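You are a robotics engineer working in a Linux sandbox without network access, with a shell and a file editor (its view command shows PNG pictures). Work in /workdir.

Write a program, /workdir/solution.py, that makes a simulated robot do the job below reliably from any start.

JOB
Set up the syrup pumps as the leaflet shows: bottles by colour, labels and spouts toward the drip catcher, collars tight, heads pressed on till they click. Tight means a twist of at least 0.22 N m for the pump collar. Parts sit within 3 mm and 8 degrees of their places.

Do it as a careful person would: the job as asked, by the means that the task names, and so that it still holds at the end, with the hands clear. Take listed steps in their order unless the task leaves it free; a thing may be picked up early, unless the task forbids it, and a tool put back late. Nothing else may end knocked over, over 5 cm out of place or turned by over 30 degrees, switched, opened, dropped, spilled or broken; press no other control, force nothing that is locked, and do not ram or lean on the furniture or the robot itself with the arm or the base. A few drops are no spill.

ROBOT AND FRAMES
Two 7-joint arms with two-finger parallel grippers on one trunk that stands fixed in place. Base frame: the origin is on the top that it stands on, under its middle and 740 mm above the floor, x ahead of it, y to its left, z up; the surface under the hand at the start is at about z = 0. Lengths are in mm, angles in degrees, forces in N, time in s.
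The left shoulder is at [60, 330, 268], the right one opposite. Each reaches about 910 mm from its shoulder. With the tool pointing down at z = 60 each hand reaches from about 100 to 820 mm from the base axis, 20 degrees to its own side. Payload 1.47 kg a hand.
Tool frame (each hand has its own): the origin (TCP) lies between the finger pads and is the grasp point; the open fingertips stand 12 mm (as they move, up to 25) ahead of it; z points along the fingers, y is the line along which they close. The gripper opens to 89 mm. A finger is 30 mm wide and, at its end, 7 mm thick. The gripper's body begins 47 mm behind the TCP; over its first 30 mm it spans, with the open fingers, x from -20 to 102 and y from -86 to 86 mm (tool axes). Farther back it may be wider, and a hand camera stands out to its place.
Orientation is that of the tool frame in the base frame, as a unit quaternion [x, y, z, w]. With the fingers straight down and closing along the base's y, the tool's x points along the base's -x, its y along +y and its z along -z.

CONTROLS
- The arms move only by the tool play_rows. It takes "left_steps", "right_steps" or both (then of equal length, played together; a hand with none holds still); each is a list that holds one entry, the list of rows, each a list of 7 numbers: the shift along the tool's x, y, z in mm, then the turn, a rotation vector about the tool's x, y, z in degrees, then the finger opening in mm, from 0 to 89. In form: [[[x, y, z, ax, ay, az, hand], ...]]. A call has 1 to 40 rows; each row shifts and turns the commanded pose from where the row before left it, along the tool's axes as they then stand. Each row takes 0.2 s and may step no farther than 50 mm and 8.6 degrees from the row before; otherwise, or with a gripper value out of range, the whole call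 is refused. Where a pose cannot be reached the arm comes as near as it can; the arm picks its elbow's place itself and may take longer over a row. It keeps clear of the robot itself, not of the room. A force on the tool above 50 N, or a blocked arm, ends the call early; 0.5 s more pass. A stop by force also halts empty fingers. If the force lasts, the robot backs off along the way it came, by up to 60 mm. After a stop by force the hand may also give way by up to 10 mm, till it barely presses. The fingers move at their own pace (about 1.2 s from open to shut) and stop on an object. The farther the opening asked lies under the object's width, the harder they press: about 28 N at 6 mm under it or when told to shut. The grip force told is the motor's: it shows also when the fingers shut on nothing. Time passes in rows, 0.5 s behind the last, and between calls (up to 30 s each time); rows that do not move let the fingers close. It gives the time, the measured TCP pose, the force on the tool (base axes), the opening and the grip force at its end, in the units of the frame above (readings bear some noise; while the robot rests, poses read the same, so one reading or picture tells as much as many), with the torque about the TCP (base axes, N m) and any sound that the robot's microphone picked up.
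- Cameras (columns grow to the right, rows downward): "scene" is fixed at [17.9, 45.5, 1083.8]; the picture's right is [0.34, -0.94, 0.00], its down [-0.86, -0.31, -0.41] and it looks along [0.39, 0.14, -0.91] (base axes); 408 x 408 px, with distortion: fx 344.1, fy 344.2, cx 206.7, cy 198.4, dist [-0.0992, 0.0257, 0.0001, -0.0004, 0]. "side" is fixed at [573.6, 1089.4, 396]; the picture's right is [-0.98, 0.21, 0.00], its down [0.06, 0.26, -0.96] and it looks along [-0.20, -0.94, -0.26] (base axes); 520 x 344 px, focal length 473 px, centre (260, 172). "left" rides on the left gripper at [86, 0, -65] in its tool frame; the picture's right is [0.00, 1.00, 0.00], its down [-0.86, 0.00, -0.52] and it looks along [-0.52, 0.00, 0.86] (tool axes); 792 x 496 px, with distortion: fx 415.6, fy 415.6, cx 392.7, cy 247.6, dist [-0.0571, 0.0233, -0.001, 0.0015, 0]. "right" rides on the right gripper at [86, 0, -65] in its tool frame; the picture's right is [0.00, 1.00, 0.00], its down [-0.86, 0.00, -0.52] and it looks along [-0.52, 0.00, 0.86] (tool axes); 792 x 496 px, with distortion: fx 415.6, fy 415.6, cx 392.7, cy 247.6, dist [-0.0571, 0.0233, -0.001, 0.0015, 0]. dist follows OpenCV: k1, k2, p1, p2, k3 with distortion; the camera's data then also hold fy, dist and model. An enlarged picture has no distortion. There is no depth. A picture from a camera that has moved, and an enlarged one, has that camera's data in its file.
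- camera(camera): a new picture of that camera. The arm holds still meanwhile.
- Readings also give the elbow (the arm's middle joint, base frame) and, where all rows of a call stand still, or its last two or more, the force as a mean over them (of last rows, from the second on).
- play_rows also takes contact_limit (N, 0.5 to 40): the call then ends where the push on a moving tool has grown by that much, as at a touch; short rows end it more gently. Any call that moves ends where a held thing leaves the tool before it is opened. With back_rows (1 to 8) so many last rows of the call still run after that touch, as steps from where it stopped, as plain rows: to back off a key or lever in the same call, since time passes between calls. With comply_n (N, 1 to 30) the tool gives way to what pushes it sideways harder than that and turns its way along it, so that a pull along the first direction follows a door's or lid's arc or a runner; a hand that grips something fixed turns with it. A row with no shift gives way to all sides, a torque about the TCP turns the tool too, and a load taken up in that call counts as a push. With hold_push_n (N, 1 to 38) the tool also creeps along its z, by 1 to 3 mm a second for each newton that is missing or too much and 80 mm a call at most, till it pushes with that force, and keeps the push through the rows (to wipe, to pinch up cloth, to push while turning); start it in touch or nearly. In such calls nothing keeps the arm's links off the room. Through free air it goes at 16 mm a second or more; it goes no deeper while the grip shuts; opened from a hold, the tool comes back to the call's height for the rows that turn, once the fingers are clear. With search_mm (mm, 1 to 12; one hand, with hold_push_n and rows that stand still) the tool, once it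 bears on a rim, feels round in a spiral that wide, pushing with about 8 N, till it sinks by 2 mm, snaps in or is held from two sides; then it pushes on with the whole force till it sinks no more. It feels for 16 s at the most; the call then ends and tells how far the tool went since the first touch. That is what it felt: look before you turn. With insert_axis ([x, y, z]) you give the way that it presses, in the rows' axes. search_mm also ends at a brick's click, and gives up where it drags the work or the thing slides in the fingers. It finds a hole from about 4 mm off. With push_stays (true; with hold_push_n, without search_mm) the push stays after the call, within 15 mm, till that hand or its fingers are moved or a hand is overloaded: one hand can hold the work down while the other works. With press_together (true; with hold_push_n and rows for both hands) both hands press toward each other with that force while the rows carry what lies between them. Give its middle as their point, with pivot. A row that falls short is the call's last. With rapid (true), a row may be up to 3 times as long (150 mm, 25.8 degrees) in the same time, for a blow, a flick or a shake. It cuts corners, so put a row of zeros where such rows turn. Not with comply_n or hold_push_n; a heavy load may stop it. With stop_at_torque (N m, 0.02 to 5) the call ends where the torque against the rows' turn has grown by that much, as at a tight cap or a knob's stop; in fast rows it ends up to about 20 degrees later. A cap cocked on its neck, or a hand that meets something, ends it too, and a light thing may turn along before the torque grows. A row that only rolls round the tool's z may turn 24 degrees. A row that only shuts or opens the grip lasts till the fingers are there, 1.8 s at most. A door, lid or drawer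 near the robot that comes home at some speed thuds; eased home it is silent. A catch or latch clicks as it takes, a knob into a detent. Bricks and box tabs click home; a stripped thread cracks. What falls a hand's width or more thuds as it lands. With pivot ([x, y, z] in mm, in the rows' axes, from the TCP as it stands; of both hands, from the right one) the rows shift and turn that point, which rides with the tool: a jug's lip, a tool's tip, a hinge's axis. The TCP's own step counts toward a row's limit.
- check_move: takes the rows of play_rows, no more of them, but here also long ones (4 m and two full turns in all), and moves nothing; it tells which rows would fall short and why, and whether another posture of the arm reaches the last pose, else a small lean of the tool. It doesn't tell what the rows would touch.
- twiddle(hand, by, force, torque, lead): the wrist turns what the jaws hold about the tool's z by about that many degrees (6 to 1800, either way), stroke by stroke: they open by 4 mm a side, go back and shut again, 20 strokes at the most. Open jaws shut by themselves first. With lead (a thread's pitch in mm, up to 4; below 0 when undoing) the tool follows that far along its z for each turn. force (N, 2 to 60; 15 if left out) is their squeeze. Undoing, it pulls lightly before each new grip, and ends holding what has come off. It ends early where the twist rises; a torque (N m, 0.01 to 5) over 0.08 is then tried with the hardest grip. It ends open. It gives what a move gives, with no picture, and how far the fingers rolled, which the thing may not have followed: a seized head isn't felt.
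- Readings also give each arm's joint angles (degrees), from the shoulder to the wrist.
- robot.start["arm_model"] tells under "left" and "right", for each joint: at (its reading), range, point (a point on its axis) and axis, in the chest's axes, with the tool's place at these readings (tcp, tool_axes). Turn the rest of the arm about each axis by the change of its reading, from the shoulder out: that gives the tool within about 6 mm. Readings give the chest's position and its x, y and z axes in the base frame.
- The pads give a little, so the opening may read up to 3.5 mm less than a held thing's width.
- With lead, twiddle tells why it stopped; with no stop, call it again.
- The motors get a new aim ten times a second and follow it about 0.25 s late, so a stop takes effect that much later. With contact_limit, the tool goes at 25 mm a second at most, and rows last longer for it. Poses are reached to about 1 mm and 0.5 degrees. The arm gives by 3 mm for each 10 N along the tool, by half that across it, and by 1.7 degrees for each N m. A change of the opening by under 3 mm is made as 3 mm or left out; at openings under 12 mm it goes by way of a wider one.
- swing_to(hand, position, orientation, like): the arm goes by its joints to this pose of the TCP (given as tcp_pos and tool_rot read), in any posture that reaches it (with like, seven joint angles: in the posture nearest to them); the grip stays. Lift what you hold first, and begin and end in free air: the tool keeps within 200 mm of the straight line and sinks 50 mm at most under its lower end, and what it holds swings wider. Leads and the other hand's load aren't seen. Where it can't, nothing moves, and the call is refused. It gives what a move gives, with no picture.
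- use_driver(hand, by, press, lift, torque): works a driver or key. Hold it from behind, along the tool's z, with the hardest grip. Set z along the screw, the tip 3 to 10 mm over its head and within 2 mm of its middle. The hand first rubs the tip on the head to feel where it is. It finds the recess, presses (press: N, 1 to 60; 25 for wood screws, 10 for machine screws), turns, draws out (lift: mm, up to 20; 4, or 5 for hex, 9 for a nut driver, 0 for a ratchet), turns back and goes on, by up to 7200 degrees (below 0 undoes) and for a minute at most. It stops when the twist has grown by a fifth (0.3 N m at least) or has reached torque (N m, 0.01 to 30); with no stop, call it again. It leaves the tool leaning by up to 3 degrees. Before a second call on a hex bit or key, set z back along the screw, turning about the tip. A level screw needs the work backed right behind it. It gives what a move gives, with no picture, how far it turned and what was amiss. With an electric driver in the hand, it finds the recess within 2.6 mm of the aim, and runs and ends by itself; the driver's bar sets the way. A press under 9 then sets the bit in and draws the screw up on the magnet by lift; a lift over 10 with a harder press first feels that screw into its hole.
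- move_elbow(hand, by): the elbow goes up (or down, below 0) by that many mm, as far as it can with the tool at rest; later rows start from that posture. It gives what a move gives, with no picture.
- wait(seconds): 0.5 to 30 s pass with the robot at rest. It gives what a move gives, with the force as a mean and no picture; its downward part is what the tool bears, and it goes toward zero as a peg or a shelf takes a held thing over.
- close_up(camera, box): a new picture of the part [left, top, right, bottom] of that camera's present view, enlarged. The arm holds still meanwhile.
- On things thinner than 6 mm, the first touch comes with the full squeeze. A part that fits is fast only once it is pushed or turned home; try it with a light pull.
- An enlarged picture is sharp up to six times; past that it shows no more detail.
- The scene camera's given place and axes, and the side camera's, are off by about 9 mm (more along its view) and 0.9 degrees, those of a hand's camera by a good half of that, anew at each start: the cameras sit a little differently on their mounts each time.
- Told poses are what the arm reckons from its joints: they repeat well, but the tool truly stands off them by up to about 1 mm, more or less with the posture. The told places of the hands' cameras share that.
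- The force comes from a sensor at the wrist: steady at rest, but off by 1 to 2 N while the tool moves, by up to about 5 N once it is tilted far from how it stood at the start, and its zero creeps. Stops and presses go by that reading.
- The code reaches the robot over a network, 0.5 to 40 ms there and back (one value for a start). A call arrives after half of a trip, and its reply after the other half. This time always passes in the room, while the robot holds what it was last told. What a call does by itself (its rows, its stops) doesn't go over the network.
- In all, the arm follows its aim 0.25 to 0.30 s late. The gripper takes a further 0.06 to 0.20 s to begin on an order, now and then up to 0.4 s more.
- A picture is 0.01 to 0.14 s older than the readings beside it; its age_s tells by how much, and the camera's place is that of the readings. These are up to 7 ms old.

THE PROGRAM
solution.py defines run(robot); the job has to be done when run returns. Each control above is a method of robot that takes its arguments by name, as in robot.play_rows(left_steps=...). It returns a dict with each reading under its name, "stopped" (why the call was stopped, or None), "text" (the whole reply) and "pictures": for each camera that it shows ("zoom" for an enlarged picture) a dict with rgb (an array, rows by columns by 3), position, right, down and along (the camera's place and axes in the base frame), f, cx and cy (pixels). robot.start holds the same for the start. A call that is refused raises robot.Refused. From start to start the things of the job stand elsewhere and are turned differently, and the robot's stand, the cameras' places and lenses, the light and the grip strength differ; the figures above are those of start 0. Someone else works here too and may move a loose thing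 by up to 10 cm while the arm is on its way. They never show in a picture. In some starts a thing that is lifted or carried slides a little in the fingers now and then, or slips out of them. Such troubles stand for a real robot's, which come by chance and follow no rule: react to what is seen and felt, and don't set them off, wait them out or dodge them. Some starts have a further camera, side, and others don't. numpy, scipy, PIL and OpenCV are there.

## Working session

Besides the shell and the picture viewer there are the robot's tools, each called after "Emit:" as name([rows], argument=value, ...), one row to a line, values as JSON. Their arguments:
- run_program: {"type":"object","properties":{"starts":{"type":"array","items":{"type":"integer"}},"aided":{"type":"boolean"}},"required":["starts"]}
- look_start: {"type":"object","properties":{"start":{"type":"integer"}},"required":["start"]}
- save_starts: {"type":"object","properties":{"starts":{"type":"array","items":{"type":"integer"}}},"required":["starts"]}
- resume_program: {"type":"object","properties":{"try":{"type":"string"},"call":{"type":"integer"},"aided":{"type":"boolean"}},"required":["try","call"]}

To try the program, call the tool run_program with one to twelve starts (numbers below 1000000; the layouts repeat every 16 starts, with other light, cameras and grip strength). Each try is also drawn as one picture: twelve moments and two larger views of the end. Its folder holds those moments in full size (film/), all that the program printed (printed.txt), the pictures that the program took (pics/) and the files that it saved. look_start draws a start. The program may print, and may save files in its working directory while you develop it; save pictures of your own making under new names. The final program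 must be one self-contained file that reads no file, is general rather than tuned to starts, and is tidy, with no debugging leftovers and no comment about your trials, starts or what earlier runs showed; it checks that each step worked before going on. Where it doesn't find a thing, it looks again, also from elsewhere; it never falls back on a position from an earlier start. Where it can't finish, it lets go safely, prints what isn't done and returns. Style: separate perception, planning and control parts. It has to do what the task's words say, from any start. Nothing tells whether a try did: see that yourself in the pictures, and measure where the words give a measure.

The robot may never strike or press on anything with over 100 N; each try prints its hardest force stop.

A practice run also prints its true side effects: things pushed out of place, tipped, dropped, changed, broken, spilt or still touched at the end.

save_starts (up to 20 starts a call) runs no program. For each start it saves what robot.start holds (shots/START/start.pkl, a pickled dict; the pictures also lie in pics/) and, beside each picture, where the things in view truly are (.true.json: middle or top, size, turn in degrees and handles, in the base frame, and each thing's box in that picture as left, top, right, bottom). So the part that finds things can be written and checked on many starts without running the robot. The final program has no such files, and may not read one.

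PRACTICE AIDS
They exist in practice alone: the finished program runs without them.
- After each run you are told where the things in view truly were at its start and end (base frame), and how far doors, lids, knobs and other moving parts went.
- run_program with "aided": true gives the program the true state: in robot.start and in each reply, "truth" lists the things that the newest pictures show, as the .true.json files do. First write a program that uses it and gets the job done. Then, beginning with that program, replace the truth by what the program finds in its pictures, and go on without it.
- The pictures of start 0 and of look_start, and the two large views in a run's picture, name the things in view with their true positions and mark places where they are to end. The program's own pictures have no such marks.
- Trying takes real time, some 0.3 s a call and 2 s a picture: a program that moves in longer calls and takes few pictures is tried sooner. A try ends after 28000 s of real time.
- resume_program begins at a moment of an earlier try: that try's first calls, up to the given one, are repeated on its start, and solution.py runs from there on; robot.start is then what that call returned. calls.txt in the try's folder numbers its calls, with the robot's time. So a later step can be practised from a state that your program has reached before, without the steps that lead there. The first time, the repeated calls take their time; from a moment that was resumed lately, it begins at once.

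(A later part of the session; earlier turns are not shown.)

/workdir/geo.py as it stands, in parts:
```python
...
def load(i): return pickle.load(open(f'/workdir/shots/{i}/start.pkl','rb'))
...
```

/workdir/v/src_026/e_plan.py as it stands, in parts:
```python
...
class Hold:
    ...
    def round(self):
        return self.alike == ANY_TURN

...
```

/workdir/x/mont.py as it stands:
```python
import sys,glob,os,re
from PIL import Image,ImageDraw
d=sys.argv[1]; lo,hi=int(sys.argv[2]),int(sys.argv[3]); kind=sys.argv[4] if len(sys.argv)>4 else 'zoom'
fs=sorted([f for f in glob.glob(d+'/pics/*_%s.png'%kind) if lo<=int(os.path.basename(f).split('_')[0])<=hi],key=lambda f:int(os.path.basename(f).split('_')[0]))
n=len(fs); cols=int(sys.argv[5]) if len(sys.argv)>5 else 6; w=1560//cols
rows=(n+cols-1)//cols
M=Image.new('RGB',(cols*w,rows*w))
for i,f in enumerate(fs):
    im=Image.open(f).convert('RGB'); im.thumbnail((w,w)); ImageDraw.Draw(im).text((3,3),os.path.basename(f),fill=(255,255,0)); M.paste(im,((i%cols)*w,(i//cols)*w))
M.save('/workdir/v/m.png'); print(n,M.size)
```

View /workdir/v/m.png

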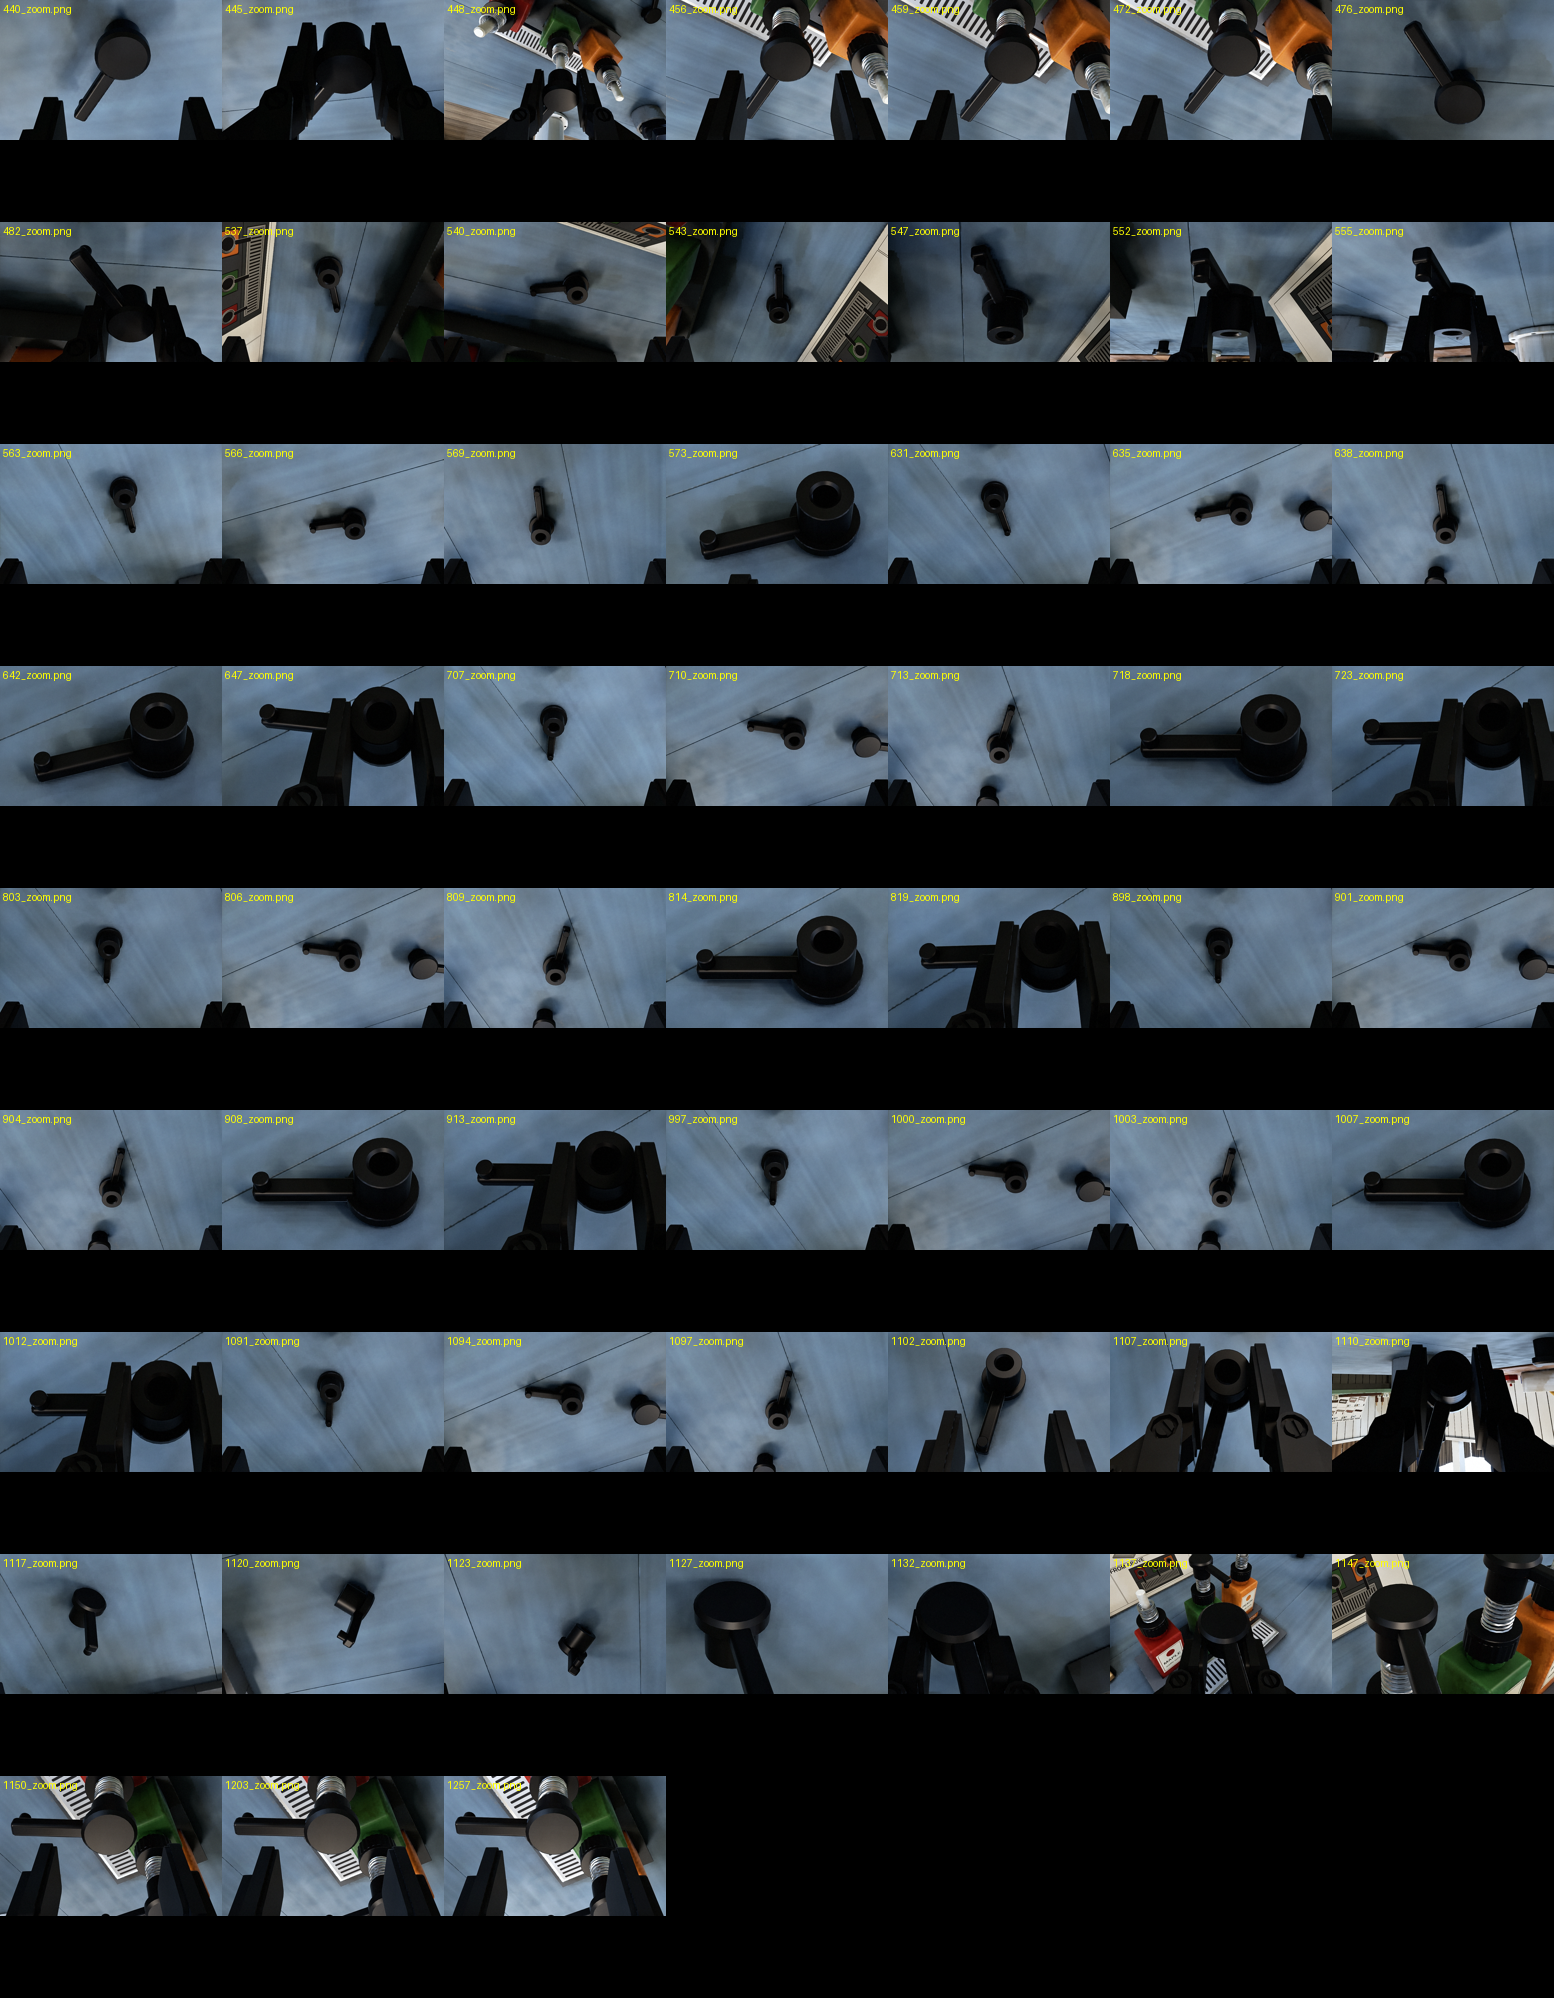

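```bash
cd /workdir; cat src/e_plan.py
```

```text
# =============================================================================
# Planning: grasps, places to look from, and routes between them
# =============================================================================

SENSES = {"left": 1, "right": -1}
FINGERS_DOWN = twist(about_y=180)
WRIST_BEHIND, WRIST_ASIDE, ARM_LONGEST, ARM_SHORTEST = 247.0, 76.0, 638.0, 135.0
ROW_SHIFT, CARRYING_SHIFT, SWEEP_STEP, ROW_TURN = 44.0, 32.0, 30.0, 8.2


def tool_pose(point, azimuth, lean=0.0):
    """The tool with its camera looking toward the azimuth and its fingers leaning that way."""
    return upright(*point, azimuth) @ twist(about_y=-lean) @ FINGERS_DOWN


def looking_at(camera, target, azimuth, distance, lean=0.0):
    """The tool's pose that puts the target in the middle of the picture; camera is its pose in the tool's frame."""
    tool = tool_pose((0, 0, 0), azimuth, lean)
    return twist(*(target - mapped(tool @ camera, (0, 0, distance)))) @ tool


def azimuth_and_lean(tool):
    """The tool's turn about the upright, and the rotation vector that then tips it."""
    axis = np.cross(-UP, tool[:3, 2])
    lean = unit(axis) * np.degrees(np.arctan2(length(axis), -tool[2, 2]))
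    return yaw_of(twist(0, 0, 0, *-lean) @ tool @ FINGERS_DOWN), lean


def wrist_of(side, tool):
    return tool[:3, 3] - WRIST_BEHIND * tool[:3, 2] - SHOULDERS[side]


def stretch(side, tool):
    """The distance from the shoulder to the wrist joint."""
    wrist = wrist_of(side, tool)
    return length(wrist - WRIST_ASIDE * unit(wrist - tool[:3, 2] * (wrist @ tool[:3, 2])))


def slant_of(tool):
    """The angle between the fingers and straight down."""
    return 180 - tilt_of(tool)


def slanted(tool):
    return slant_of(tool) > 42


def roll_of(side, tool):
    """About the last joint's angle, counted so that the ends of its range lie near 0 and 360."""
    return (azimuth_and_lean(tool)[0] - heading(wrist_of(side, tool))) % 360


def in_reach(side, tool, spare_roll=11.0):
    return (ARM_SHORTEST < stretch(side, tool) < ARM_LONGEST
            and spare_roll < roll_of(side, tool) < 360 - spare_roll)


def robot_in_the_way(side):
    """The parts of the robot from which a hand has to keep away."""
    return [*TRUNK, *(Thing("arm", KEPT_FROM_OWN_FOOT if other == side else KEPT_FROM_OTHER_ARM, upright(*shoulder[:2]))
                      for other, shoulder in SHOULDERS.items())]


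def highest(side, tool, wanted):
    """The wanted height for this pose, or the nearest lower one that the arm reaches."""
    return next((z for z in np.arange(wanted, 30.0, -5.0)
                 if stretch(side, raised(tool, z - tool[2, 3])) < ARM_LONGEST), min(wanted, 30.0))


def fan(radius, turn, lean, bearings):
    """Poses round the left shoulder, above all things, from which the camera takes in the table."""
    return [tool_pose((*(SHOULDERS["left"] + radius * direction(bearing))[:2], 350.0), bearing + turn, lean)
            for bearing in bearings]


SURVEYS = (fan(470, -45, 5, (-5, 25, 55)) + fan(470, -90, -18, range(48, -81, -16))
           + fan(300, 90, -18, range(-80, 49, 32)),
           fan(500, 60, -8, range(56, -73, -21)) + fan(340, -90, -10, range(-100, 81, 30)))


@cache
def gripper_shape(opening, upward):
    wrist = [] if upward is None else [Posed(WRIST_ROOM, twist(z=-WRIST_BEHIND, about_z=upward))]
    return Shape(finger_solids(opening) + PALM + CAMERA_MOUNT + wrist)


def gripper_at(tool, opening):
    """The gripper as a thing. The wrist counts where it comes down among the things."""
    upward = 15 * round(heading(tool[2, :3]) / 15) if slanted(tool) else None
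    return Thing("gripper", gripper_shape(round(opening), upward), tool)


def lowest(thing):
    return (thing.shape.points @ thing.pose[2, :3]).min() + thing.pose[2, 3]


def gap(mover, others, enough):
    """The least distance from a thing to the others, counted up to enough."""
    least, middle = enough, mover.middle
    for other in others:
        near = least + mover.shape.radius
        if length(other.middle - middle) - other.shape.radius > near or other.distance(middle[None])[0] > near:
            continue
        pair = (mover, other) if other.shape.radius > 110 else (other, mover)
        points = mapped(pair[0].pose, pair[0].shape.points)
        points = points[length(points - pair[1].middle, axis=1) < pair[1].shape.radius + least]
        if len(points):
            least = min(least, pair[1].distance(points).min())
    return least


def clearance(tools, opening, others, load=None, enough=30.0):
    """The least gap of the gripper, and of a load posed in the tool's frame, over these poses."""
    least = enough
    for tool in tools:
        least = gap(gripper_at(tool, opening), others, least)
        if load is not None:
            least = gap(load.at(tool @ load.pose), others, least)
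        if least < -5:
            break
    return least


def vantages(side, camera, points, azimuth, distance, lean, others):
    """Free poses near the one described from which the camera sees the points, the nearest first."""
    for turn, farther, more in sorted(itertools.product((0, -20, 20, -40, 40), (0, 50, -40, 100), (0, -15, 15, -30)),
                                      key=lambda change: length(np.divide(change, (20, 50, 15)))):
        tool = looking_at(camera, points.mean(0), azimuth + turn, distance + farther, lean + more)
        if in_reach(side, tool) and clearance([tool], 89, others) >= 25:
            hidden = np.any([hidden_by(thing, points, (tool @ camera)[:3, 3]) for thing in others], axis=0)
            if hidden.mean() < 0.1:
                yield tool


def line(start, goal, shift=ROW_SHIFT, turn=ROW_TURN):
    """Poses, a row apart, straight from the start to the goal."""
    step = untwist(inverse(start) @ goal)
    count = max(1, int(np.ceil(max(length(step[:3]) / shift, length(step[3:]) / turn))))
    return [start @ twist(*step * (index + 1) / count) for index in range(count)]


def sweep(side, start, goal, bulge, timing):
    """Poses at z = 0 that go round the shoulder from under the start to under the goal.

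    The hand turns during the part of the way that timing gives, in the sense that keeps its last joint in range.
    """
    shoulder = SHOULDERS[side][:2]
    ends = [pose[:2, 3] - shoulder for pose in (start, goal)]
    radii, bearing = [length(end) for end in ends], heading(ends[0])
    swing = heading(ends[1]) - bearing
    (azimuth, lean), (last_azimuth, last_lean) = azimuth_and_lean(start), azimuth_and_lean(goal)
    turn = roll_of(side, goal) - roll_of(side, start) + swing
    turn += wrapped(last_azimuth - azimuth - turn)
    way = abs(np.radians(swing)) * max(radii) + abs(radii[1] - radii[0]) + 2 * abs(bulge)
    turning = np.hypot(turn, length(last_lean - lean)) / (timing[1] - timing[0])
    poses = []
    for share in np.linspace(0, 1, int(max(way / SWEEP_STEP, turning / (ROW_TURN - 0.4))) + 2):
        turned = np.clip((share - timing[0]) / (timing[1] - timing[0]), 0, 1)
        radius = radii[0] + share * (radii[1] - radii[0]) + bulge * np.sin(np.pi * share)
        pose = twist(0, 0, 0, *(lean + turned * (last_lean - lean))) @ tool_pose((0, 0, 0), azimuth + turned * turn)
        pose[:2, 3] = shoulder + radius * direction(bearing + share * swing)[:2]
        poses.append(pose)
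    return poses


def over_things(side, level, first_z, last_z, cruising_z, is_clear):
    """The level poses, raised to the cruising height and over what is in the way; None if the arm is too short."""
    gone = np.cumsum([0, *itertools.starmap(apart, itertools.pairwise(level))])
    left, heights = gone[-1] - gone, []
    wanted = np.max([np.minimum(cruising_z, np.minimum(first_z + gone, last_z + left)),
                     first_z - gone, last_z - 2 * left], axis=0)
    for pose, z in zip(level, wanted):
        top = highest(side, pose, 560.0)
        heights.append(next((z for z in np.arange(min(z, top), top + 1, 15) if is_clear(raised(pose, z))), None))
        if heights[-1] is None:
            return None
    ramps = np.max(heights - 2 * np.maximum(abs(gone - gone[:, None]) - SWEEP_STEP / 2, 0), axis=1)
    return [raised(pose, highest(side, pose, z)) for pose, z in zip(level, ramps)]


def routes(side, start, goal, opening, others, load=None):
    """Ways from pose to pose that keep clear of the others, the roomy and plain ones first.

    An empty hand goes high; a load goes low, so that it has not far to fall.
    """
    spare_roll = min(11.0, *(abs(wrapped(roll_of(side, end))) for end in (start, goal))) - 3
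    hanging = max(24.0, -(load.points @ start[2, :3]).min()) if load else 24.0
    pace = CARRYING_SHIFT if load else ROW_SHIFT

    def room(pose, enough):
        movers = [gripper_at(pose, opening), *([load.at(pose @ load.pose)] if load else [])]
        return clearance([pose], opening, others, load, min(enough, *map(lowest, movers)))

    def keeps(pose, margin):
        margin = min(margin, *(end_gap - 1 + 0.1 * apart(pose, end) for end, end_gap in ends))
        return room(pose, margin) >= margin

    ends = [(end, room(end, 30.0)) for end in (start, goal)]
    for margin, timing, bulge, over in itertools.product(
            (22.0, 8.0) if ends[1][1] > 0 else (), ((0, 1), (0.5, 1), (0, 0.5)), (0, -70, 70, 140, -140, -220),
            (40,) if load else (165, 60)):
        corners = over_things(side, sweep(side, start, goal, bulge, timing), start[2, 3], goal[2, 3], hanging + over,
                              lambda pose: keeps(pose, margin))
        if corners:
            poses = [pose for first, second in itertools.pairwise([start, *corners, goal])
                     if not np.allclose(first, second, atol=1e-3) for pose in line(first, second, pace)] or [goal]
            if (all(in_reach(side, pose, spare_roll) for pose in poses[:-1] if apart(pose, start) > 1)
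                    and all(keeps(pose, 0.6 * margin if margin > 10 else margin - 3) for pose in poses)):
                yield poses


def round_shoulder(side, bearing, radius, z, roll):
    return tool_pose((*(SHOULDERS[side] + radius * direction(bearing))[:2], z), bearing + roll)


def home(side, roll=180.0):
    """A pose in free air, far from the wall."""
    return round_shoulder(side, {"left": 40, "right": 60}[side], 400, 400, roll)


# From home to where an arm is out of the other's way; the right one folds to pass the wall.
PARKING = {"left": [round_shoulder("left", 135, 490, 420, 180)],
           "right": [round_shoulder("right", bearing, radius, z, 270)
                     for bearing, radius, z in ((50, 165, 380), (-125, 165, 380), (-125, 490, 420))]}


ANY_TURN = tuple(range(0, 360, 15))
ANY_LEAN = (0, -12, 12, -24, 24, -34, 34)
ANY_SIDE = (-60, -75, -90, 30, -120, 120, -150, 150)
FROM_ABOVE = (-60, -75, -90, -105, -120)
ANY_ROLL = (0, -18, 18, -35, 35)
APPROACH, RETREAT, OVER_TABLE = 75.0, 60.0, 2.5


@dataclass(frozen=True)
class Hold:
    """How a standing part of some kind is taken."""
    width: float            # between the pads
    height: float           # on the part, down to which the fingertips reach
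    spare: float            # the opening exceeds the width by this on the way in
    squeeze: float          # and lies under it by this to hold
    lift: float             # how far the part is drawn out
    hover: float            # how far above its place it is brought
    alike: tuple            # turns of the part that come to the same
    turns: tuple = ANY_TURN             # of the tool against the part
    leans: tuple = ANY_LEAN
    shifts: tuple = ((0, 0),)           # along the part's x and z

    def pinch(self, point, turn, lean):
        """The tool's pose that has the point between the pads, just behind their ends."""
        return tool_pose(point, turn, lean) @ twist(z=6 - fingertips_ahead(self.width))

    def grasps(self, part):
        """The tool's poses in the part's frame, each with a cost for being less sure than the plain one."""
        for (along, higher), lean, turn in itertools.product(self.shifts, self.leans, self.turns):
            lower_corner = 6 * np.cos(np.radians(lean)) + 15 * np.sin(np.radians(abs(lean)))
            yield (self.pinch((along, 0, self.height + higher + max(6.0, lower_corner - 3)), turn, lean),
                   0.3 * abs(lean) + 0.025 * lean ** 2 + 0.15 * abs(along) + higher)

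    def off_the_table(self, tool):
        """The pose drawn up between the jaws, so far that the fingertips keep off the table, open and shut."""
        tips = np.vstack([lattice((-15, 15), (-opening / 2 - 7, opening / 2 + 7), [fingertips_ahead(opening)])
                          for opening in (self.width, self.width + self.spare)])
        way = UP - tool[:3, 1] * tool[2, 1]
        return twist(*way / way[2] * max(OVER_TABLE - mapped(tool, tips)[:, 2].min(), 0)) @ tool


@dataclass(frozen=True)
class FallenHold(Hold):
    """How a fallen part is taken: so slantwise that the wrist can turn it over. The turns count from level jaws."""
    span: tuple = (0, 0)    # of the heights on the part at which the pads may bear; they aim at the height

    def grasps(self, part):
        down, axis = -part.pose[2, :3], np.outer(spaced(*self.span, 1.0), UP)
        rolls = ([(heading(down) + half + turn, abs(turn)) for half in (0, 180) for turn in self.turns]
                 if abs(down[2]) < 0.9 else [(turn, 0) for turn in ANY_TURN])
        for lean, (turn, askew), aside, higher in itertools.product(self.leans, rolls, (0, -4, 4), spaced(-7, 7, 3.5)):
            tool = part.pose @ self.pinch(aside * direction(turn) + UP * (self.height + higher), turn, lean)
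            if slant_of(tool) < 66:
                held = inverse(part.pose) @ self.off_the_table(tool)
                on_pads = mapped(inverse(held), axis) - UP * (fingertips_ahead(self.width) - 15)
                if (borne := np.count_nonzero((abs(on_pads) < 13).all(1))) >= 6:
                    yield held, 0.5 * max(14 - borne, 0) + 0.3 * (abs(aside) + abs(higher) + askew)


@dataclass(frozen=True)
class EndsHold(Hold):
    """How a short part that lies on its side is taken by its two ends."""

    def grasps(self, part):
        if abs(part.pose[2, 2]) < 0.3:
            for turn, lean in itertools.product(self.turns, self.leans):
                tool = self.pinch(mapped(part.pose, UP * self.height), heading(part.pose[:3, 2]) + turn, lean)
                yield inverse(part.pose) @ self.off_the_table(tool), 12 + 0.2 * abs(lean)


HOLDS = {
    "catcher": Hold(50, CATCHER_TOP - 6, 16, 9, 40, 32, (0, 180), (0, 180), shifts=((0, 0), (-70, 0), (70, 0))),
    "bottle": Hold(50, 68, 20, 9, 40, 36, (0,), FACES, shifts=((0, 0), (0, 6), (0, 20))),
    "body": Hold(10, 131, 22, 10, 128, 125, ANY_TURN, leans=ANY_LEAN[:5]),
    "collar": Hold(36.5, 4, 16, 9, 40, 72, ANY_TURN),
    "spring": Hold(20.5, 5, 16, 4, 40, 52, ANY_TURN),
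    "head": Hold(32, 6, 16, 9, 40, 32, (0,), (90, 270, 60, 120, 240, 300)),
}
FALLEN_HOLDS = {
    "bottle": FallenHold(50, 80, 20, 9, 40, 36, ANY_TURN, (0,), ANY_SIDE[:4], span=(50, 100)),
    "body": FallenHold(10, 147, 14, 10, 40, 125, ANY_TURN, ANY_ROLL, ANY_SIDE[:4], span=(129, 161)),
    "collar": FallenHold(36.5, 11.5, 14, 9, 40, 72, ANY_TURN, ANY_ROLL[:3], ANY_SIDE, span=(0, 19)),
    "spring": FallenHold(20.5, 17.5, 14, 4, 40, 52, ANY_TURN, ANY_ROLL[:3], ANY_SIDE[:4], span=(2, 23)),
    "head": FallenHold(24, 1, 14, 9, 40, 32, ANY_TURN, ANY_ROLL[:3], ANY_SIDE[1:], span=(0, 18)),
}
# Where a fallen part can also be taken just to lay it down elsewhere.
SHIFTING_HOLDS = {
    "bottle": [FallenHold(50, 50, 20, 9, 40, 36, ANY_TURN, (0,), FROM_ABOVE, span=(10, 100))],
    "body": [FallenHold(19.3, 94, 12, 8, 60, 40, ANY_TURN, ANY_ROLL, FROM_ABOVE, span=(77, 111)),
             FallenHold(6.1, 48, 14, 6, 60, 40, ANY_TURN, ANY_ROLL, FROM_ABOVE, span=(25, 70)),
             FallenHold(6.1, 22, 14, 6, 90, 40, ANY_TURN, ANY_ROLL, FROM_ABOVE, span=(2, 45))],
    "collar": [EndsHold(19.6, 9.8, 14, 8, 40, 40, ANY_TURN, (90, 270))],
    "spring": [EndsHold(24, 12.5, 14, 3, 40, 40, ANY_TURN, (90, 270))],
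    "head": [EndsHold(27.5, 13.7, 16, 8, 40, 40, ANY_TURN, (90, 270))],
}


def hold_for(part):
    return (HOLDS if part.standing else FALLEN_HOLDS)[part.name]


def goes_straight_in(part):
    """A fallen part is first stood on the table, if it can stand and the fingers let it reach the table."""
    return part.standing or part.name in ("body", "head")


def backed_off(part, tool, by):
    """The open hand moved back from a part: upward from a high one, else along its own axis."""
    return raised(tool, by) if part.middle[2] > 45 and not slanted(tool) else tool @ twist(z=-by)


def drawn_out(part, hold, tool):
    """The tool once it has lifted the part clear of where it rests."""
    if not part.standing or slanted(tool):
        return raised(tool, hold.lift)
    return backed_off(part, tool, hold.hover if part.pose[2, 3] > 100 else hold.lift)


@dataclass
class Plan:
    """A way to move a part: the arm, the grasp in the part's frame, and the part's pose at the end."""
    part: Thing
    hold: Hold
    side: str
    held: np.ndarray
    cost: float
    place: np.ndarray = None
    pocket: int = None      # None if the place is on the table

    @property
    def grasp(self):
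        return self.part.pose @ self.held

    @property
    def release(self):
        return self.place @ self.held


def tightness(gap_left):
    return 60 * np.exp(-gap_left / 5)


def slant_cost(tool):
    return 0.15 * max(slant_of(tool) - 36, 0)


def pick_cost(side, part, hold, tool, others):
    """What it costs to take the part with the tool at this pose; None if that can't be done."""
    way = [*(backed_off(part, tool, by) for by in (0, 25, 50, APPROACH)), drawn_out(part, hold, tool)]
    closed = gripper_at(tool, hold.width + 3)
    if (not all(in_reach(side, pose) for pose in (way[0], *way[-2:])) or lowest(closed) < 0.5
            or gap(closed, [part], 5.0) < 0):
        return None
    if (kept := clearance(way, hold.width + hold.spare, others, enough=25.0)) < 1:
        return None
    stretches = [stretch(side, pose) for pose in (way[0], *way[-2:])]
    return (tightness(kept) + slant_cost(tool) + 0.01 * abs(roll_of(side, tool) - 180)
            + 0.15 * max(max(stretches) - 590, 0) + 0.8 * max(190 - min(stretches), 0))


def place_cost(side, hold, placed, tool, others):
    """What it costs to let a part go with the tool at this pose; None if that can't be done.

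    A part that is laid on its side may be let go a little early, when the fingertips meet the table.
    """
    way = [tool, raised(tool, 30), backed_off(placed, tool, RETREAT), raised(tool, max(hold.hover, RETREAT))]
    if (slant_of(tool) > 95 or not all(in_reach(side, pose, 14.0) for pose in (way[0], *way[-2:]))
            or (early := max(0.5 - lowest(gripper_at(tool, hold.width)), 0)) > (0 if placed.standing else 11)):
        return None
    if (kept := clearance(way, hold.width + 10, others, enough=20.0)) < 1:
        return None
    return (tightness(kept) + slant_cost(tool) + 2 * early + 0.15 * max(stretch(side, way[-1]) - 570, 0)
            + 0.1 * max(260 - stretch(side, tool), 0))


def picks(side, part, others, more_holds=()):
    """The ways in which this arm can take the part, as plans that have no place yet."""
    others = [other for other in others if other is not part]
    return [Plan(part, hold, side, held, doubt + cost) for hold in (hold_for(part), *more_holds)
            for held, doubt in hold.grasps(part)
            if (cost := pick_cost(side, part, hold, part.pose @ held, others)) is not None]


def same_places(part, hold, place):
    """The poses that come to the same as the place. A fallen part may be rolled, as long as it stays on the table."""
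    if part.at(place).standing:
        return [place @ spin for spin in turns(*hold.alike)]
    return [place @ spin for spin in turns(*ANY_TURN) if lowest(part.at(place @ spin)) > lowest(part.at(place)) - 1]


def plans(taken, place, pocket, others):
    """The ways to go on from these picks to the place, best first. Fallen parts are let go with the jaws level."""
    found, ends, poses = [], {}, {}
    for pick in taken:
        around, ways = [other for other in others if other is not pick.part], []
        if pick.hold not in poses:
            poses[pick.hold] = same_places(pick.part, pick.hold, place)
        for pose in poses[pick.hold]:
            end, placed = pose @ pick.held, pick.part.at(pose)
            if not placed.standing and abs(end[2, 1]) > 0.15:
                continue
            if (key := (pick.hold, *np.round(end, 2).ravel())) not in ends:
                ends[key] = place_cost(pick.side, pick.hold, placed, end, around)
            if ends[key] is not None:
                cost = (pick.cost + ends[key] + 2 * (placed.middle - pick.part.at(place).middle)[2]
                        + 0.02 * abs(roll_of(pick.side, end) - roll_of(pick.side, pick.grasp)))
                ways.append(replace(pick, cost=cost, place=pose, pocket=pocket))
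        found += sorted(ways, key=lambda plan: plan.cost)[:1 if pick.part.standing else None]
    return unlike(found)


def unlike(found):
    """The plans in the order of their costs, without those that differ little from a cheaper one."""
    kept = {}
    for plan in sorted(found, key=lambda plan: plan.cost):
        kept.setdefault(tuple(np.round(np.r_[plan.grasp[:3, :3].ravel(), plan.release[:3, :3].ravel(),
                                             plan.held[:2, 3] / 300], 1)), plan)
    return list(kept.values())


def way_of(plan, start, others):
    """The legs of the tool's whole way for a plan, or None if one of them has no clear route."""
    part, hold, tool, end = plan.part, plan.hold, plan.grasp, plan.release
    lifted, load = drawn_out(part, hold, tool), part.at(inverse(plan.held))
    there = next(routes(plan.side, start, backed_off(part, tool, APPROACH), hold.width + hold.spare, others), None)
    carry = there and next(routes(plan.side, lifted, raised(end, hold.hover), hold.width,
                                  [other for other in others if other is not part], load), None)
    return carry and [there, [tool], [lifted], carry, [end], [backed_off(part.at(plan.place), end, RETREAT)]]


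def lying_rests(part):
    """The ways in which a fallen part can be laid down: on its side, or as it lies now if it can't drop far."""
    rests = [resting(part.shape, *attitude) for attitude in RESTING[part.name] if 45 < attitude[0] < 135]
    present = twist(*-part.middle[:2], -lowest(part)) @ part.pose
    if part.middle[2] - lowest(part) < 20 and all(length(rest[2, :3] - present[2, :3]) > 0.1 for rest in rests):
        rests.append(present)
    return rests


def spare_spots(part, others, most):
    """Open places on the table where a part can wait: amid the other things, and handy for both arms."""
    middles = np.array([thing.middle[:2] for thing in others if thing.name != "wall"], np.float32)
    hull, spots = cv2.convexHull(middles), lattice(range(100, 600, 25), range(-200, 700, 25), [20])
    spots = spots[[cv2.pointPolygonTest(hull, tuple(spot[:2]), True) > 0 for spot in spots]]
    room = np.min([other.distance(spots) for other in others if other is not part], axis=0)
    room -= length(part.shape.points[:, :2], axis=1).max()
    reaches = np.array([length(spots[:, :2] - shoulder[:2], axis=1) for shoulder in SHOULDERS.values()])
    worth = (np.minimum(room, 90 if part.standing else 150) - 0.3 * np.maximum(abs(reaches[0] - 400) - 120, 0)
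             - 0.05 * reaches[1])
    found = []
    for index in np.argsort(-worth):
        place = upright(*spots[index, :2])
        if room[index] > 15 and len(found) < most and all(apart(place, other) > 70 for other in found):
            found.append(place)
    return found


def open_places(part, rest, others):
    """The part's poses at the spare spots, resting in this way and turned in any way that makes a difference."""
    spins = turns(0) if rest[2, 2] < -0.9 or (rest[2, 2] > 0.9 and hold_for(part).alike == ANY_TURN) else turns(*FACES)
    places = [spot @ spin @ rest for spot in spare_spots(part.at(rest), others, 6 if part.standing else 4)
              for spin in spins]
    return [place for place in places if gap(part.at(place), others, 12.0) >= 12]


def stances(point, azimuths, stroke, opening, others):
    """The left hand's upright poses at the point with room to turn on by the stroke, the best first."""
    costs = {}
    for azimuth in azimuths:
        tools = [tool_pose(point, azimuth + turned) for turned in spaced(0, stroke, 20)]
        if all(in_reach("left", tool, 35.0) for tool in tools) and (kept := clearance(tools, opening, others)) > 1:
            costs[azimuth] = tightness(kept) + 0.01 * abs(roll_of("left", tools[0]) + stroke / 2 - 180)
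    return [tool_pose(point, azimuth) for azimuth in sorted(costs, key=costs.get)]
```

```bash
cd /workdir; python3 - <<'EOF'
import json,numpy as np
for n in (1132,1137,1147,1150,1203,1257):
    j=json.load(open(f'runs/035_start85/pics/{n}_zoom.json'))
    r=np.array(j['right']);a=np.array(j['along']);print(n,np.round(j['position']), 'right',r.round(2),'along',a.round(2),'az',np.degrees(np.arctan2(a[1],a[0])).round(), 'az by right',(np.degrees(np.arctan2(r[1],r[0]))+90).round())
EOF
grep -n "def note_seated" -A32 src/d_survey.py; grep -n "def seat_of\|def place_of\|def pocket_under" -A14 src/d_survey.py; grep -n "^HEAD" -B1 -A8 src/b_models.py; grep -n "def yaw_of" -A5 src/a_geometry.py;  python3 x/mont.py runs/035_start85 1127 1203 zoom 3
```

```text
1132 [173. -34. 128.] right [-0.03  1.    0.  ] along [ 0.57  0.02 -0.82] az 2.0 az by right 182.0
1137 [389. 377. 318.] right [-1.    0.    0.01] along [-0.01 -0.7  -0.72] az -91.0 az by right 270.0
1147 [480. 359. 290.] right [-1.   -0.    0.01] along [-0.   -0.7  -0.72] az -90.0 az by right -90.0
1150 [563. 257. 315.] right [ 0.21 -0.98 -0.01] along [-0.51 -0.1  -0.85] az -169.0 az by right 12.0
1203 [564. 258. 319.] right [ 0.21 -0.98 -0.  ] along [-0.51 -0.1  -0.85] az -168.0 az by right 12.0
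1257 [563. 257. 319.] right [ 0.21 -0.98 -0.  ] along [-0.51 -0.11 -0.85] az -168.0 az by right 12.0
315:    def note_seated(self):
316-        """Counts the loose parts that sit on their seats as placed."""
317-        for part in list(self.loose):
318-            if (pocket := self.pocket_under(part)) is not None and self.sits(part, pocket):
319-                self.loose.remove(part)
320-                rest = raised(self.place_of(part.name, pocket), UNFASTENED.get(part.name, 0.0))
321-                self.placed[part.name, pocket] = part.at(upright(*rest[:3, 3], yaw_of(part.pose)))
322-
323-    def move_station(self, pose):
324-        change = pose @ inverse(self.caddy.pose)
325-        for part in (self.caddy, *self.placed.values()):
326-            part.pose = change @ part.pose
327-
328-    def find_caddy(self, views):
329-        """Finds the caddy, and with it how the camera sits. Tells whether it did."""
330-        for pose in SOUGHT["caddy"].candidates(views, 0.0, 4):
331-            caddy = Thing("caddy", CADDY, pose)
332-            views[0].mount.error = np.zeros(6)
333-            match = calibrate(views[0].mount, best_views(views, caddy, [], 6), caddy, 18.0)
334-            NOTE("caddy", match, views[0].mount.error)
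335-            if match.good(0.72):
336-                self.caddy = caddy.at(upright(*match.pose[:2, 3], 0, yaw_of(match.pose)))
337-                return True
338-        return False
339-
340-    def find_station(self, views):
341-        """Finds the caddy anew, with whatever is in it. Tells whether it did."""
342-        station = joined("station", [self.caddy, *self.placed.values()])
343-        best = confirm(station, views, (5, 5, 0, 0, 0, 2), ROBOT)
344-        if not best.good(0.55):
345-            guesses = SOUGHT["caddy"].candidates(views, 0.0, 4)
346-            guesses += [catcher.pose @ twist(about_z=turn) @ twist(y=-TRAY_Y, z=-TRAY_FLOOR) for turn in (0, 180)
347-                        for catcher in find("catcher", 1, views, ROBOT, TRAY_FLOOR)]
286:    def place_of(self, name, pocket):
287-        return self.caddy.pose @ seat(name, pocket)
288-
289-    def stack(self, pocket):
290-        return [part for (name, where), part in self.placed.items() if where == pocket and name != "catcher"]
291-
292-    def open_pockets(self, name):
293-        return [pocket for kind, pocket in SLOTS if kind == name and (kind, pocket) not in self.placed]
294-
295-    def lacking(self, name):
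296-        """How many parts of a kind are not accounted for."""
297-        return len(self.open_pockets(name)) - sum(part.name == name for part in self.loose)
298-
299-    def missing(self):
300-        return [name for name in PARTS if self.lacking(name) > 0]
--
302:    def pocket_under(self, part):
303-        """The open pocket in or over which a loose part stands, or None."""
304-        return next((pocket for pocket in self.open_pockets(part.name)
305-                     if part.standing and apart(part.pose, self.place_of(part.name, pocket)) < 20), None)
306-
307-    def sits(self, part, pocket):
308-        """Whether a part that stands over the pocket is the right one, and is down on its seat."""
309-        offset = inverse(self.place_of(part.name, pocket)) @ part.pose
310-        if part.name == "bottle" and not (part.colour == self.colours[pocket] and part.label_turns == (0,)
311-                                          and abs(yaw_of(offset)) < 8):
312-            return False
313-        return length(offset[:2, 3]) < 5 and -3 < offset[2, 3] < UNFASTENED.get(part.name, 0.0) + 2.7
314-
315-    def note_seated(self):
316-        """Counts the loose parts that sit on their seats as placed."""
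257-
258:HEAD = Shape([Lathe([(12.05, 0), (12.05, 20), (16, 20), (16, 25.3), (14, 27.5)], sign=1),
259-              Block((-4.4, 4.4), (-56.7, -12), (18.1, 24.5), 1.0, sign=1, step=2.5),
260-              Posed(Lathe([(3, 11.5), (3, 18.1)], sign=1), twist(y=-52))],
261-             [Ring(14, 27.5), Ring(5.7, 0, 1, 18)])
262-
263-RACK_X = (-65.0, 0.0, 65.0)
264-RACK = Shape([Block((-112, 112), (-42, 42), (0, 10)), Block((-112, 112), (-22, 22), (0, RACK_TOP))],
265-             frame((-112, 112), (-22, 22), RACK_TOP), outlined=False)
266-
68:def yaw_of(pose):
69-    return heading(pose[:3, 0])
70-
71-
72-def tilt_of(pose):
73-    return np.degrees(np.arccos(np.clip(pose[2, 2], -1.0, 1.0)))
6 (1560, 1040)
```

View /workdir/v/m.png

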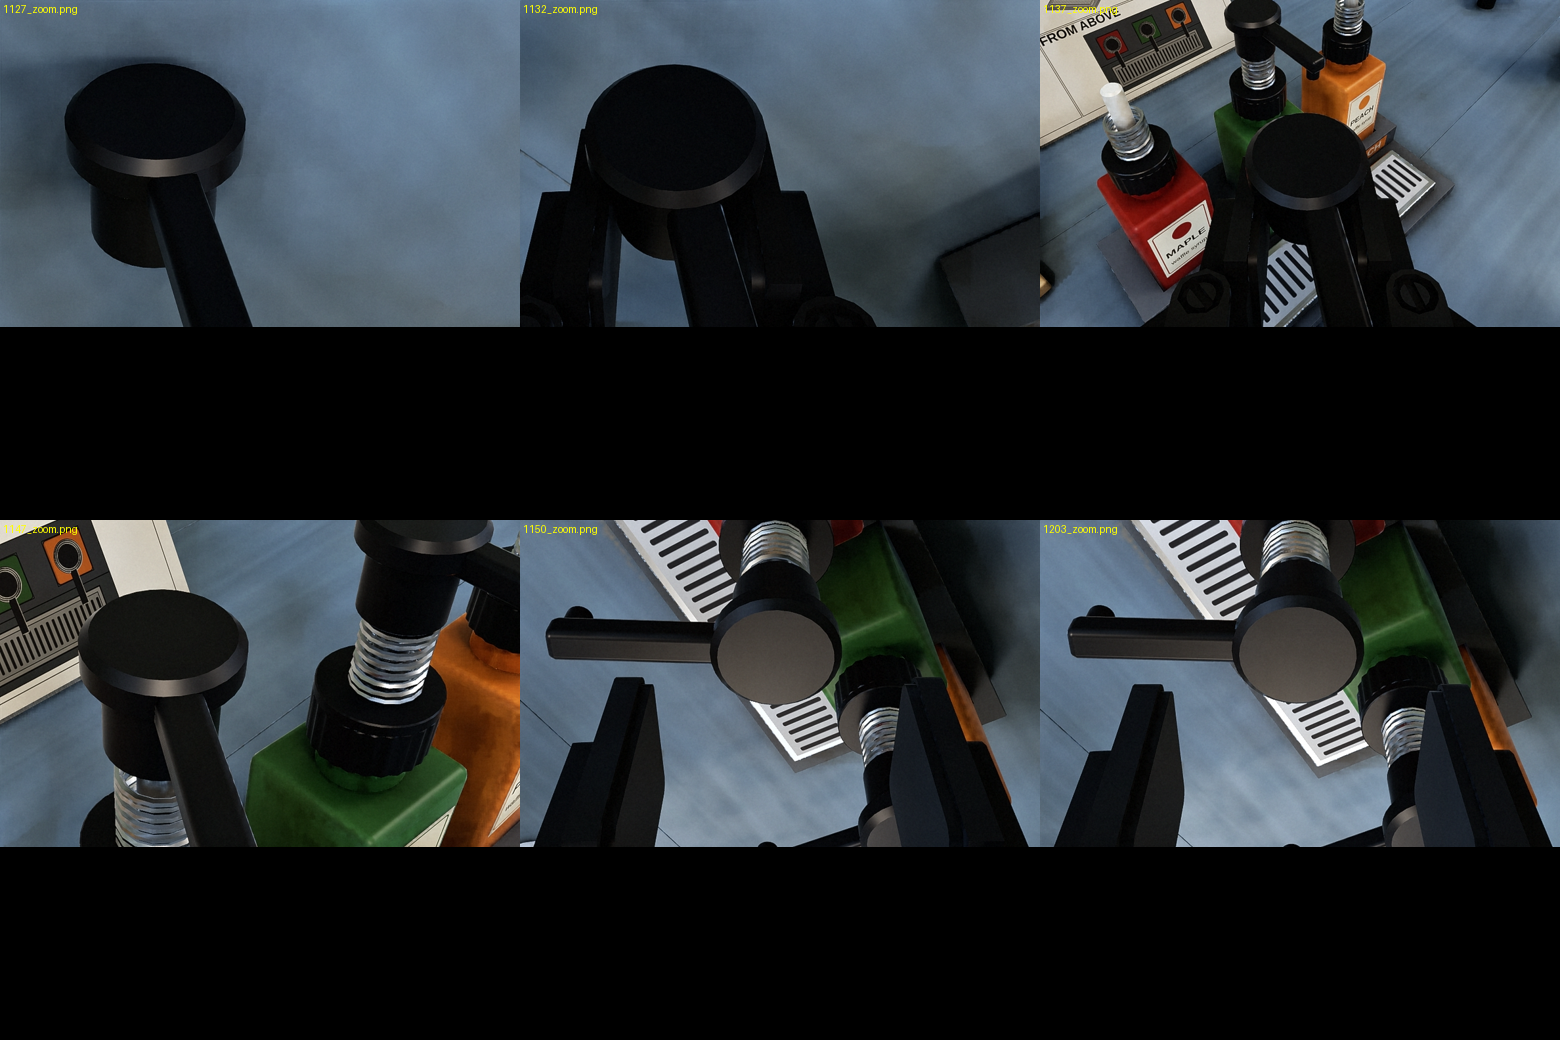

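```bash
cd /workdir; sed -n '/^class Match/,$p' src/c_vision.py
```

```text
class Match:
    """Where a thing was found, the share of its edge samples that show there, and their number."""
    pose: np.ndarray
    share: float
    count: int

    def good(self, share=0.55, count=20):
        return self.share >= share and self.count >= count


SCATTER = 2 * qmc.Sobol(6, seed=0).random(8192) - 1
CLEAR_EDGE = 0.3


class Fitter:
    """Moves a thing in the axes of a frame till its edges lie on those in the views."""

    def __init__(self, thing, views, others=(), axes=None):
        self.thing, self.views, self.others = thing, views, [other for other in others if other is not thing]
        self.axes = thing.pose if axes is None else axes
        self.held = inverse(self.axes) @ thing.pose
        self.change = np.zeros(6)

    def pose(self, change):
        return self.axes @ twist(*change) @ self.held

    def outlines(self):
        moved = self.thing.at(self.pose(self.change))
        return [outline for view in self.views if len(outline := Outline(view, moved, self.others))]

    def slopes(self, outline):
        return np.stack([outline.offsets(self.pose(self.change + 0.1 * axis)) * 10 for axis in np.eye(6)], 1)

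    def search(self, spread):
        """Jumps to the best of many changes scattered within the spread."""
        free = np.count_nonzero(spread)
        count = {1: 128, 2: 1024, 3: 4096}.get(free, 8192)
        changes = np.zeros((count, 6))
        changes[1:, spread > 0] = SCATTER[1:count, :free] * spread[spread > 0]
        scores = -0.01 * np.sum((changes / np.maximum(spread, 1e-6)) ** 2, axis=1)
        for outline in self.outlines():
            moves = (self.slopes(outline) @ changes.T).astype(np.float32)
            offsets, clear = outline.profiles(np.abs(moves).max() + 1)
            step = offsets[1] - offsets[0]
            gap = 1.7 * moves.std() / count ** (1 / free) / step
            clear = ndimage.maximum_filter1d(clear, 2 * int(0.7 * gap) + 1, axis=1)
            clear = ndimage.gaussian_filter1d(clear, max(0.5 * gap, 0.5), axis=1)
            scores += np.take_along_axis(clear, np.rint((moves - offsets[0]) / step).astype(int), 1).sum(0)
        self.change = self.change + changes[scores.argmax()]

    def settle(self, slack, reach):
        """One robust least-squares step toward the nearest edges; slack is how far each axis may be off."""
        slopes, misses, weights = [np.zeros((0, 6))], [np.zeros(0)], [np.zeros(0)]
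        for outline in self.outlines():
            within = max(1.5, reach * outline.scale)
            offsets, clear = outline.nearest_edges(within)
            slopes.append(self.slopes(outline) / within)
            misses.append(offsets / within)
            weights.append(clear * (clear > CLEAR_EDGE / 2))
        slopes, misses, weights = np.vstack(slopes), np.concatenate(misses), np.concatenate(weights)
        stiffness, step = 1 / np.maximum(slack, 1e-4) ** 2, np.zeros(6)
        for _ in range(8):
            trust = weights / (1 + ((misses - slopes @ step) / 0.35) ** 2)
            step = np.linalg.solve(slopes.T * trust @ slopes + np.diag(stiffness),
                                   slopes.T * trust @ misses - stiffness * self.change)
        self.change = self.change + step

    def match(self):
        shown = [np.zeros(0, bool)]
        for outline in self.outlines():
            within = max(1.2, 0.5 * outline.scale)
            offsets, clear = outline.nearest_edges(within)
            shown.append((clear > CLEAR_EDGE) & (np.abs(offsets) < within))
        shown = np.concatenate(shown)
        return Match(self.pose(self.change), float(shown.sum() / max(len(shown), 1)), len(shown))


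def fit(thing, views, spread, slack=(0,) * 6, others=(), axes=None):
    """Finds the thing within the spread (three shifts, three turns) of its pose; it may also give by the slack."""
    spread, matches = np.array(spread, float), []
    for shares in ((), (1.0, 0.3) if spread[:3].max() < 8 else (1.0, 0.35, 0.12)):
        fitter = Fitter(thing, views, others, axes)
        for share in shares:
            fitter.search(spread * share)
        for reach in (1.0, 0.6, 0.4):
            fitter.settle(np.maximum(spread, slack), reach)
        matches.append(fitter.match())
    return max(matches, key=lambda match: match.share)


def loose_match(thing, views, others):
    """The thing's match at its pose, where each view may be off by as much as the arm errs."""
    matches = []
    for view in views:
        fitter = Fitter(thing, [view], others, twist(*thing.middle))
        for reach in (1.4, 0.8, 0.5):
            fitter.settle(np.array([1, 1, 1, 0.2, 0.2, 0.2]), reach)
        matches.append(fitter.match())
    count = sum(match.count for match in matches)
    return Match(thing.pose, sum(match.share * match.count for match in matches) / max(count, 1), count)


def calibrate(mount, views, caddy, spread, others=(), close_view=None):
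    """Finds the mount's error from several views of the caddy; returns the caddy's match.

    A view of the open fingers, posed in the tool's frame, pins down the camera's place.
    """
    seen_at = [fit(caddy, [view], (spread, spread, spread, 0, 0, spread / 6), (0, 0, 0, 1.5, 1.5, 0), others)
               for view in views]
    pairs = [(view, found.pose) for view, found in zip(views, seen_at) if found.good(0.45, 60)]
    if len(pairs) < 3:
        return Match(caddy.pose, 0.0, 0)
    guess = np.r_[mount.error, caddy.pose[:2, 3], 0.0, yaw_of(caddy.pose)]
    expected = np.array([6, 6, 8, 1, 1, 1, 1e4, 1e4, 1 if close_view else 0.01, 1e4])
    for reach, close_reach in ((1.5, 0), (2.5, 10), (2.0, 4), (1.5, 2)):
        outlines = [Outline(view, caddy.at(pose), others) for view, pose in pairs]
        edges = [outline.nearest_edges(reach) for outline in outlines]
        if close_view and close_reach:
            fingers = Outline(close_view, Thing("fingers", OPEN_FINGERS, np.eye(4)))
            finger_edges = fingers.nearest_edges(close_reach)

        def misses(values):
            mount.error = values[:6]
            pose = upright(*values[6:])
            found = [(outline.offsets(pose) - offsets) * clear for outline, (offsets, clear) in zip(outlines, edges)]
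            if close_view and close_reach:
                found += [(fingers.offsets(np.eye(4)) - finger_edges[0]) * finger_edges[1]] * 12
            return np.concatenate([*found, values / expected])

        guess = least_squares(misses, guess, loss="soft_l1", f_scale=0.3).x
        mount.error = guess[:6]
        pairs = [(view, upright(*guess[6:])) for view, _ in pairs]
    return loose_match(caddy.at(upright(*guess[6:])), [view for view, _ in pairs], others)
```

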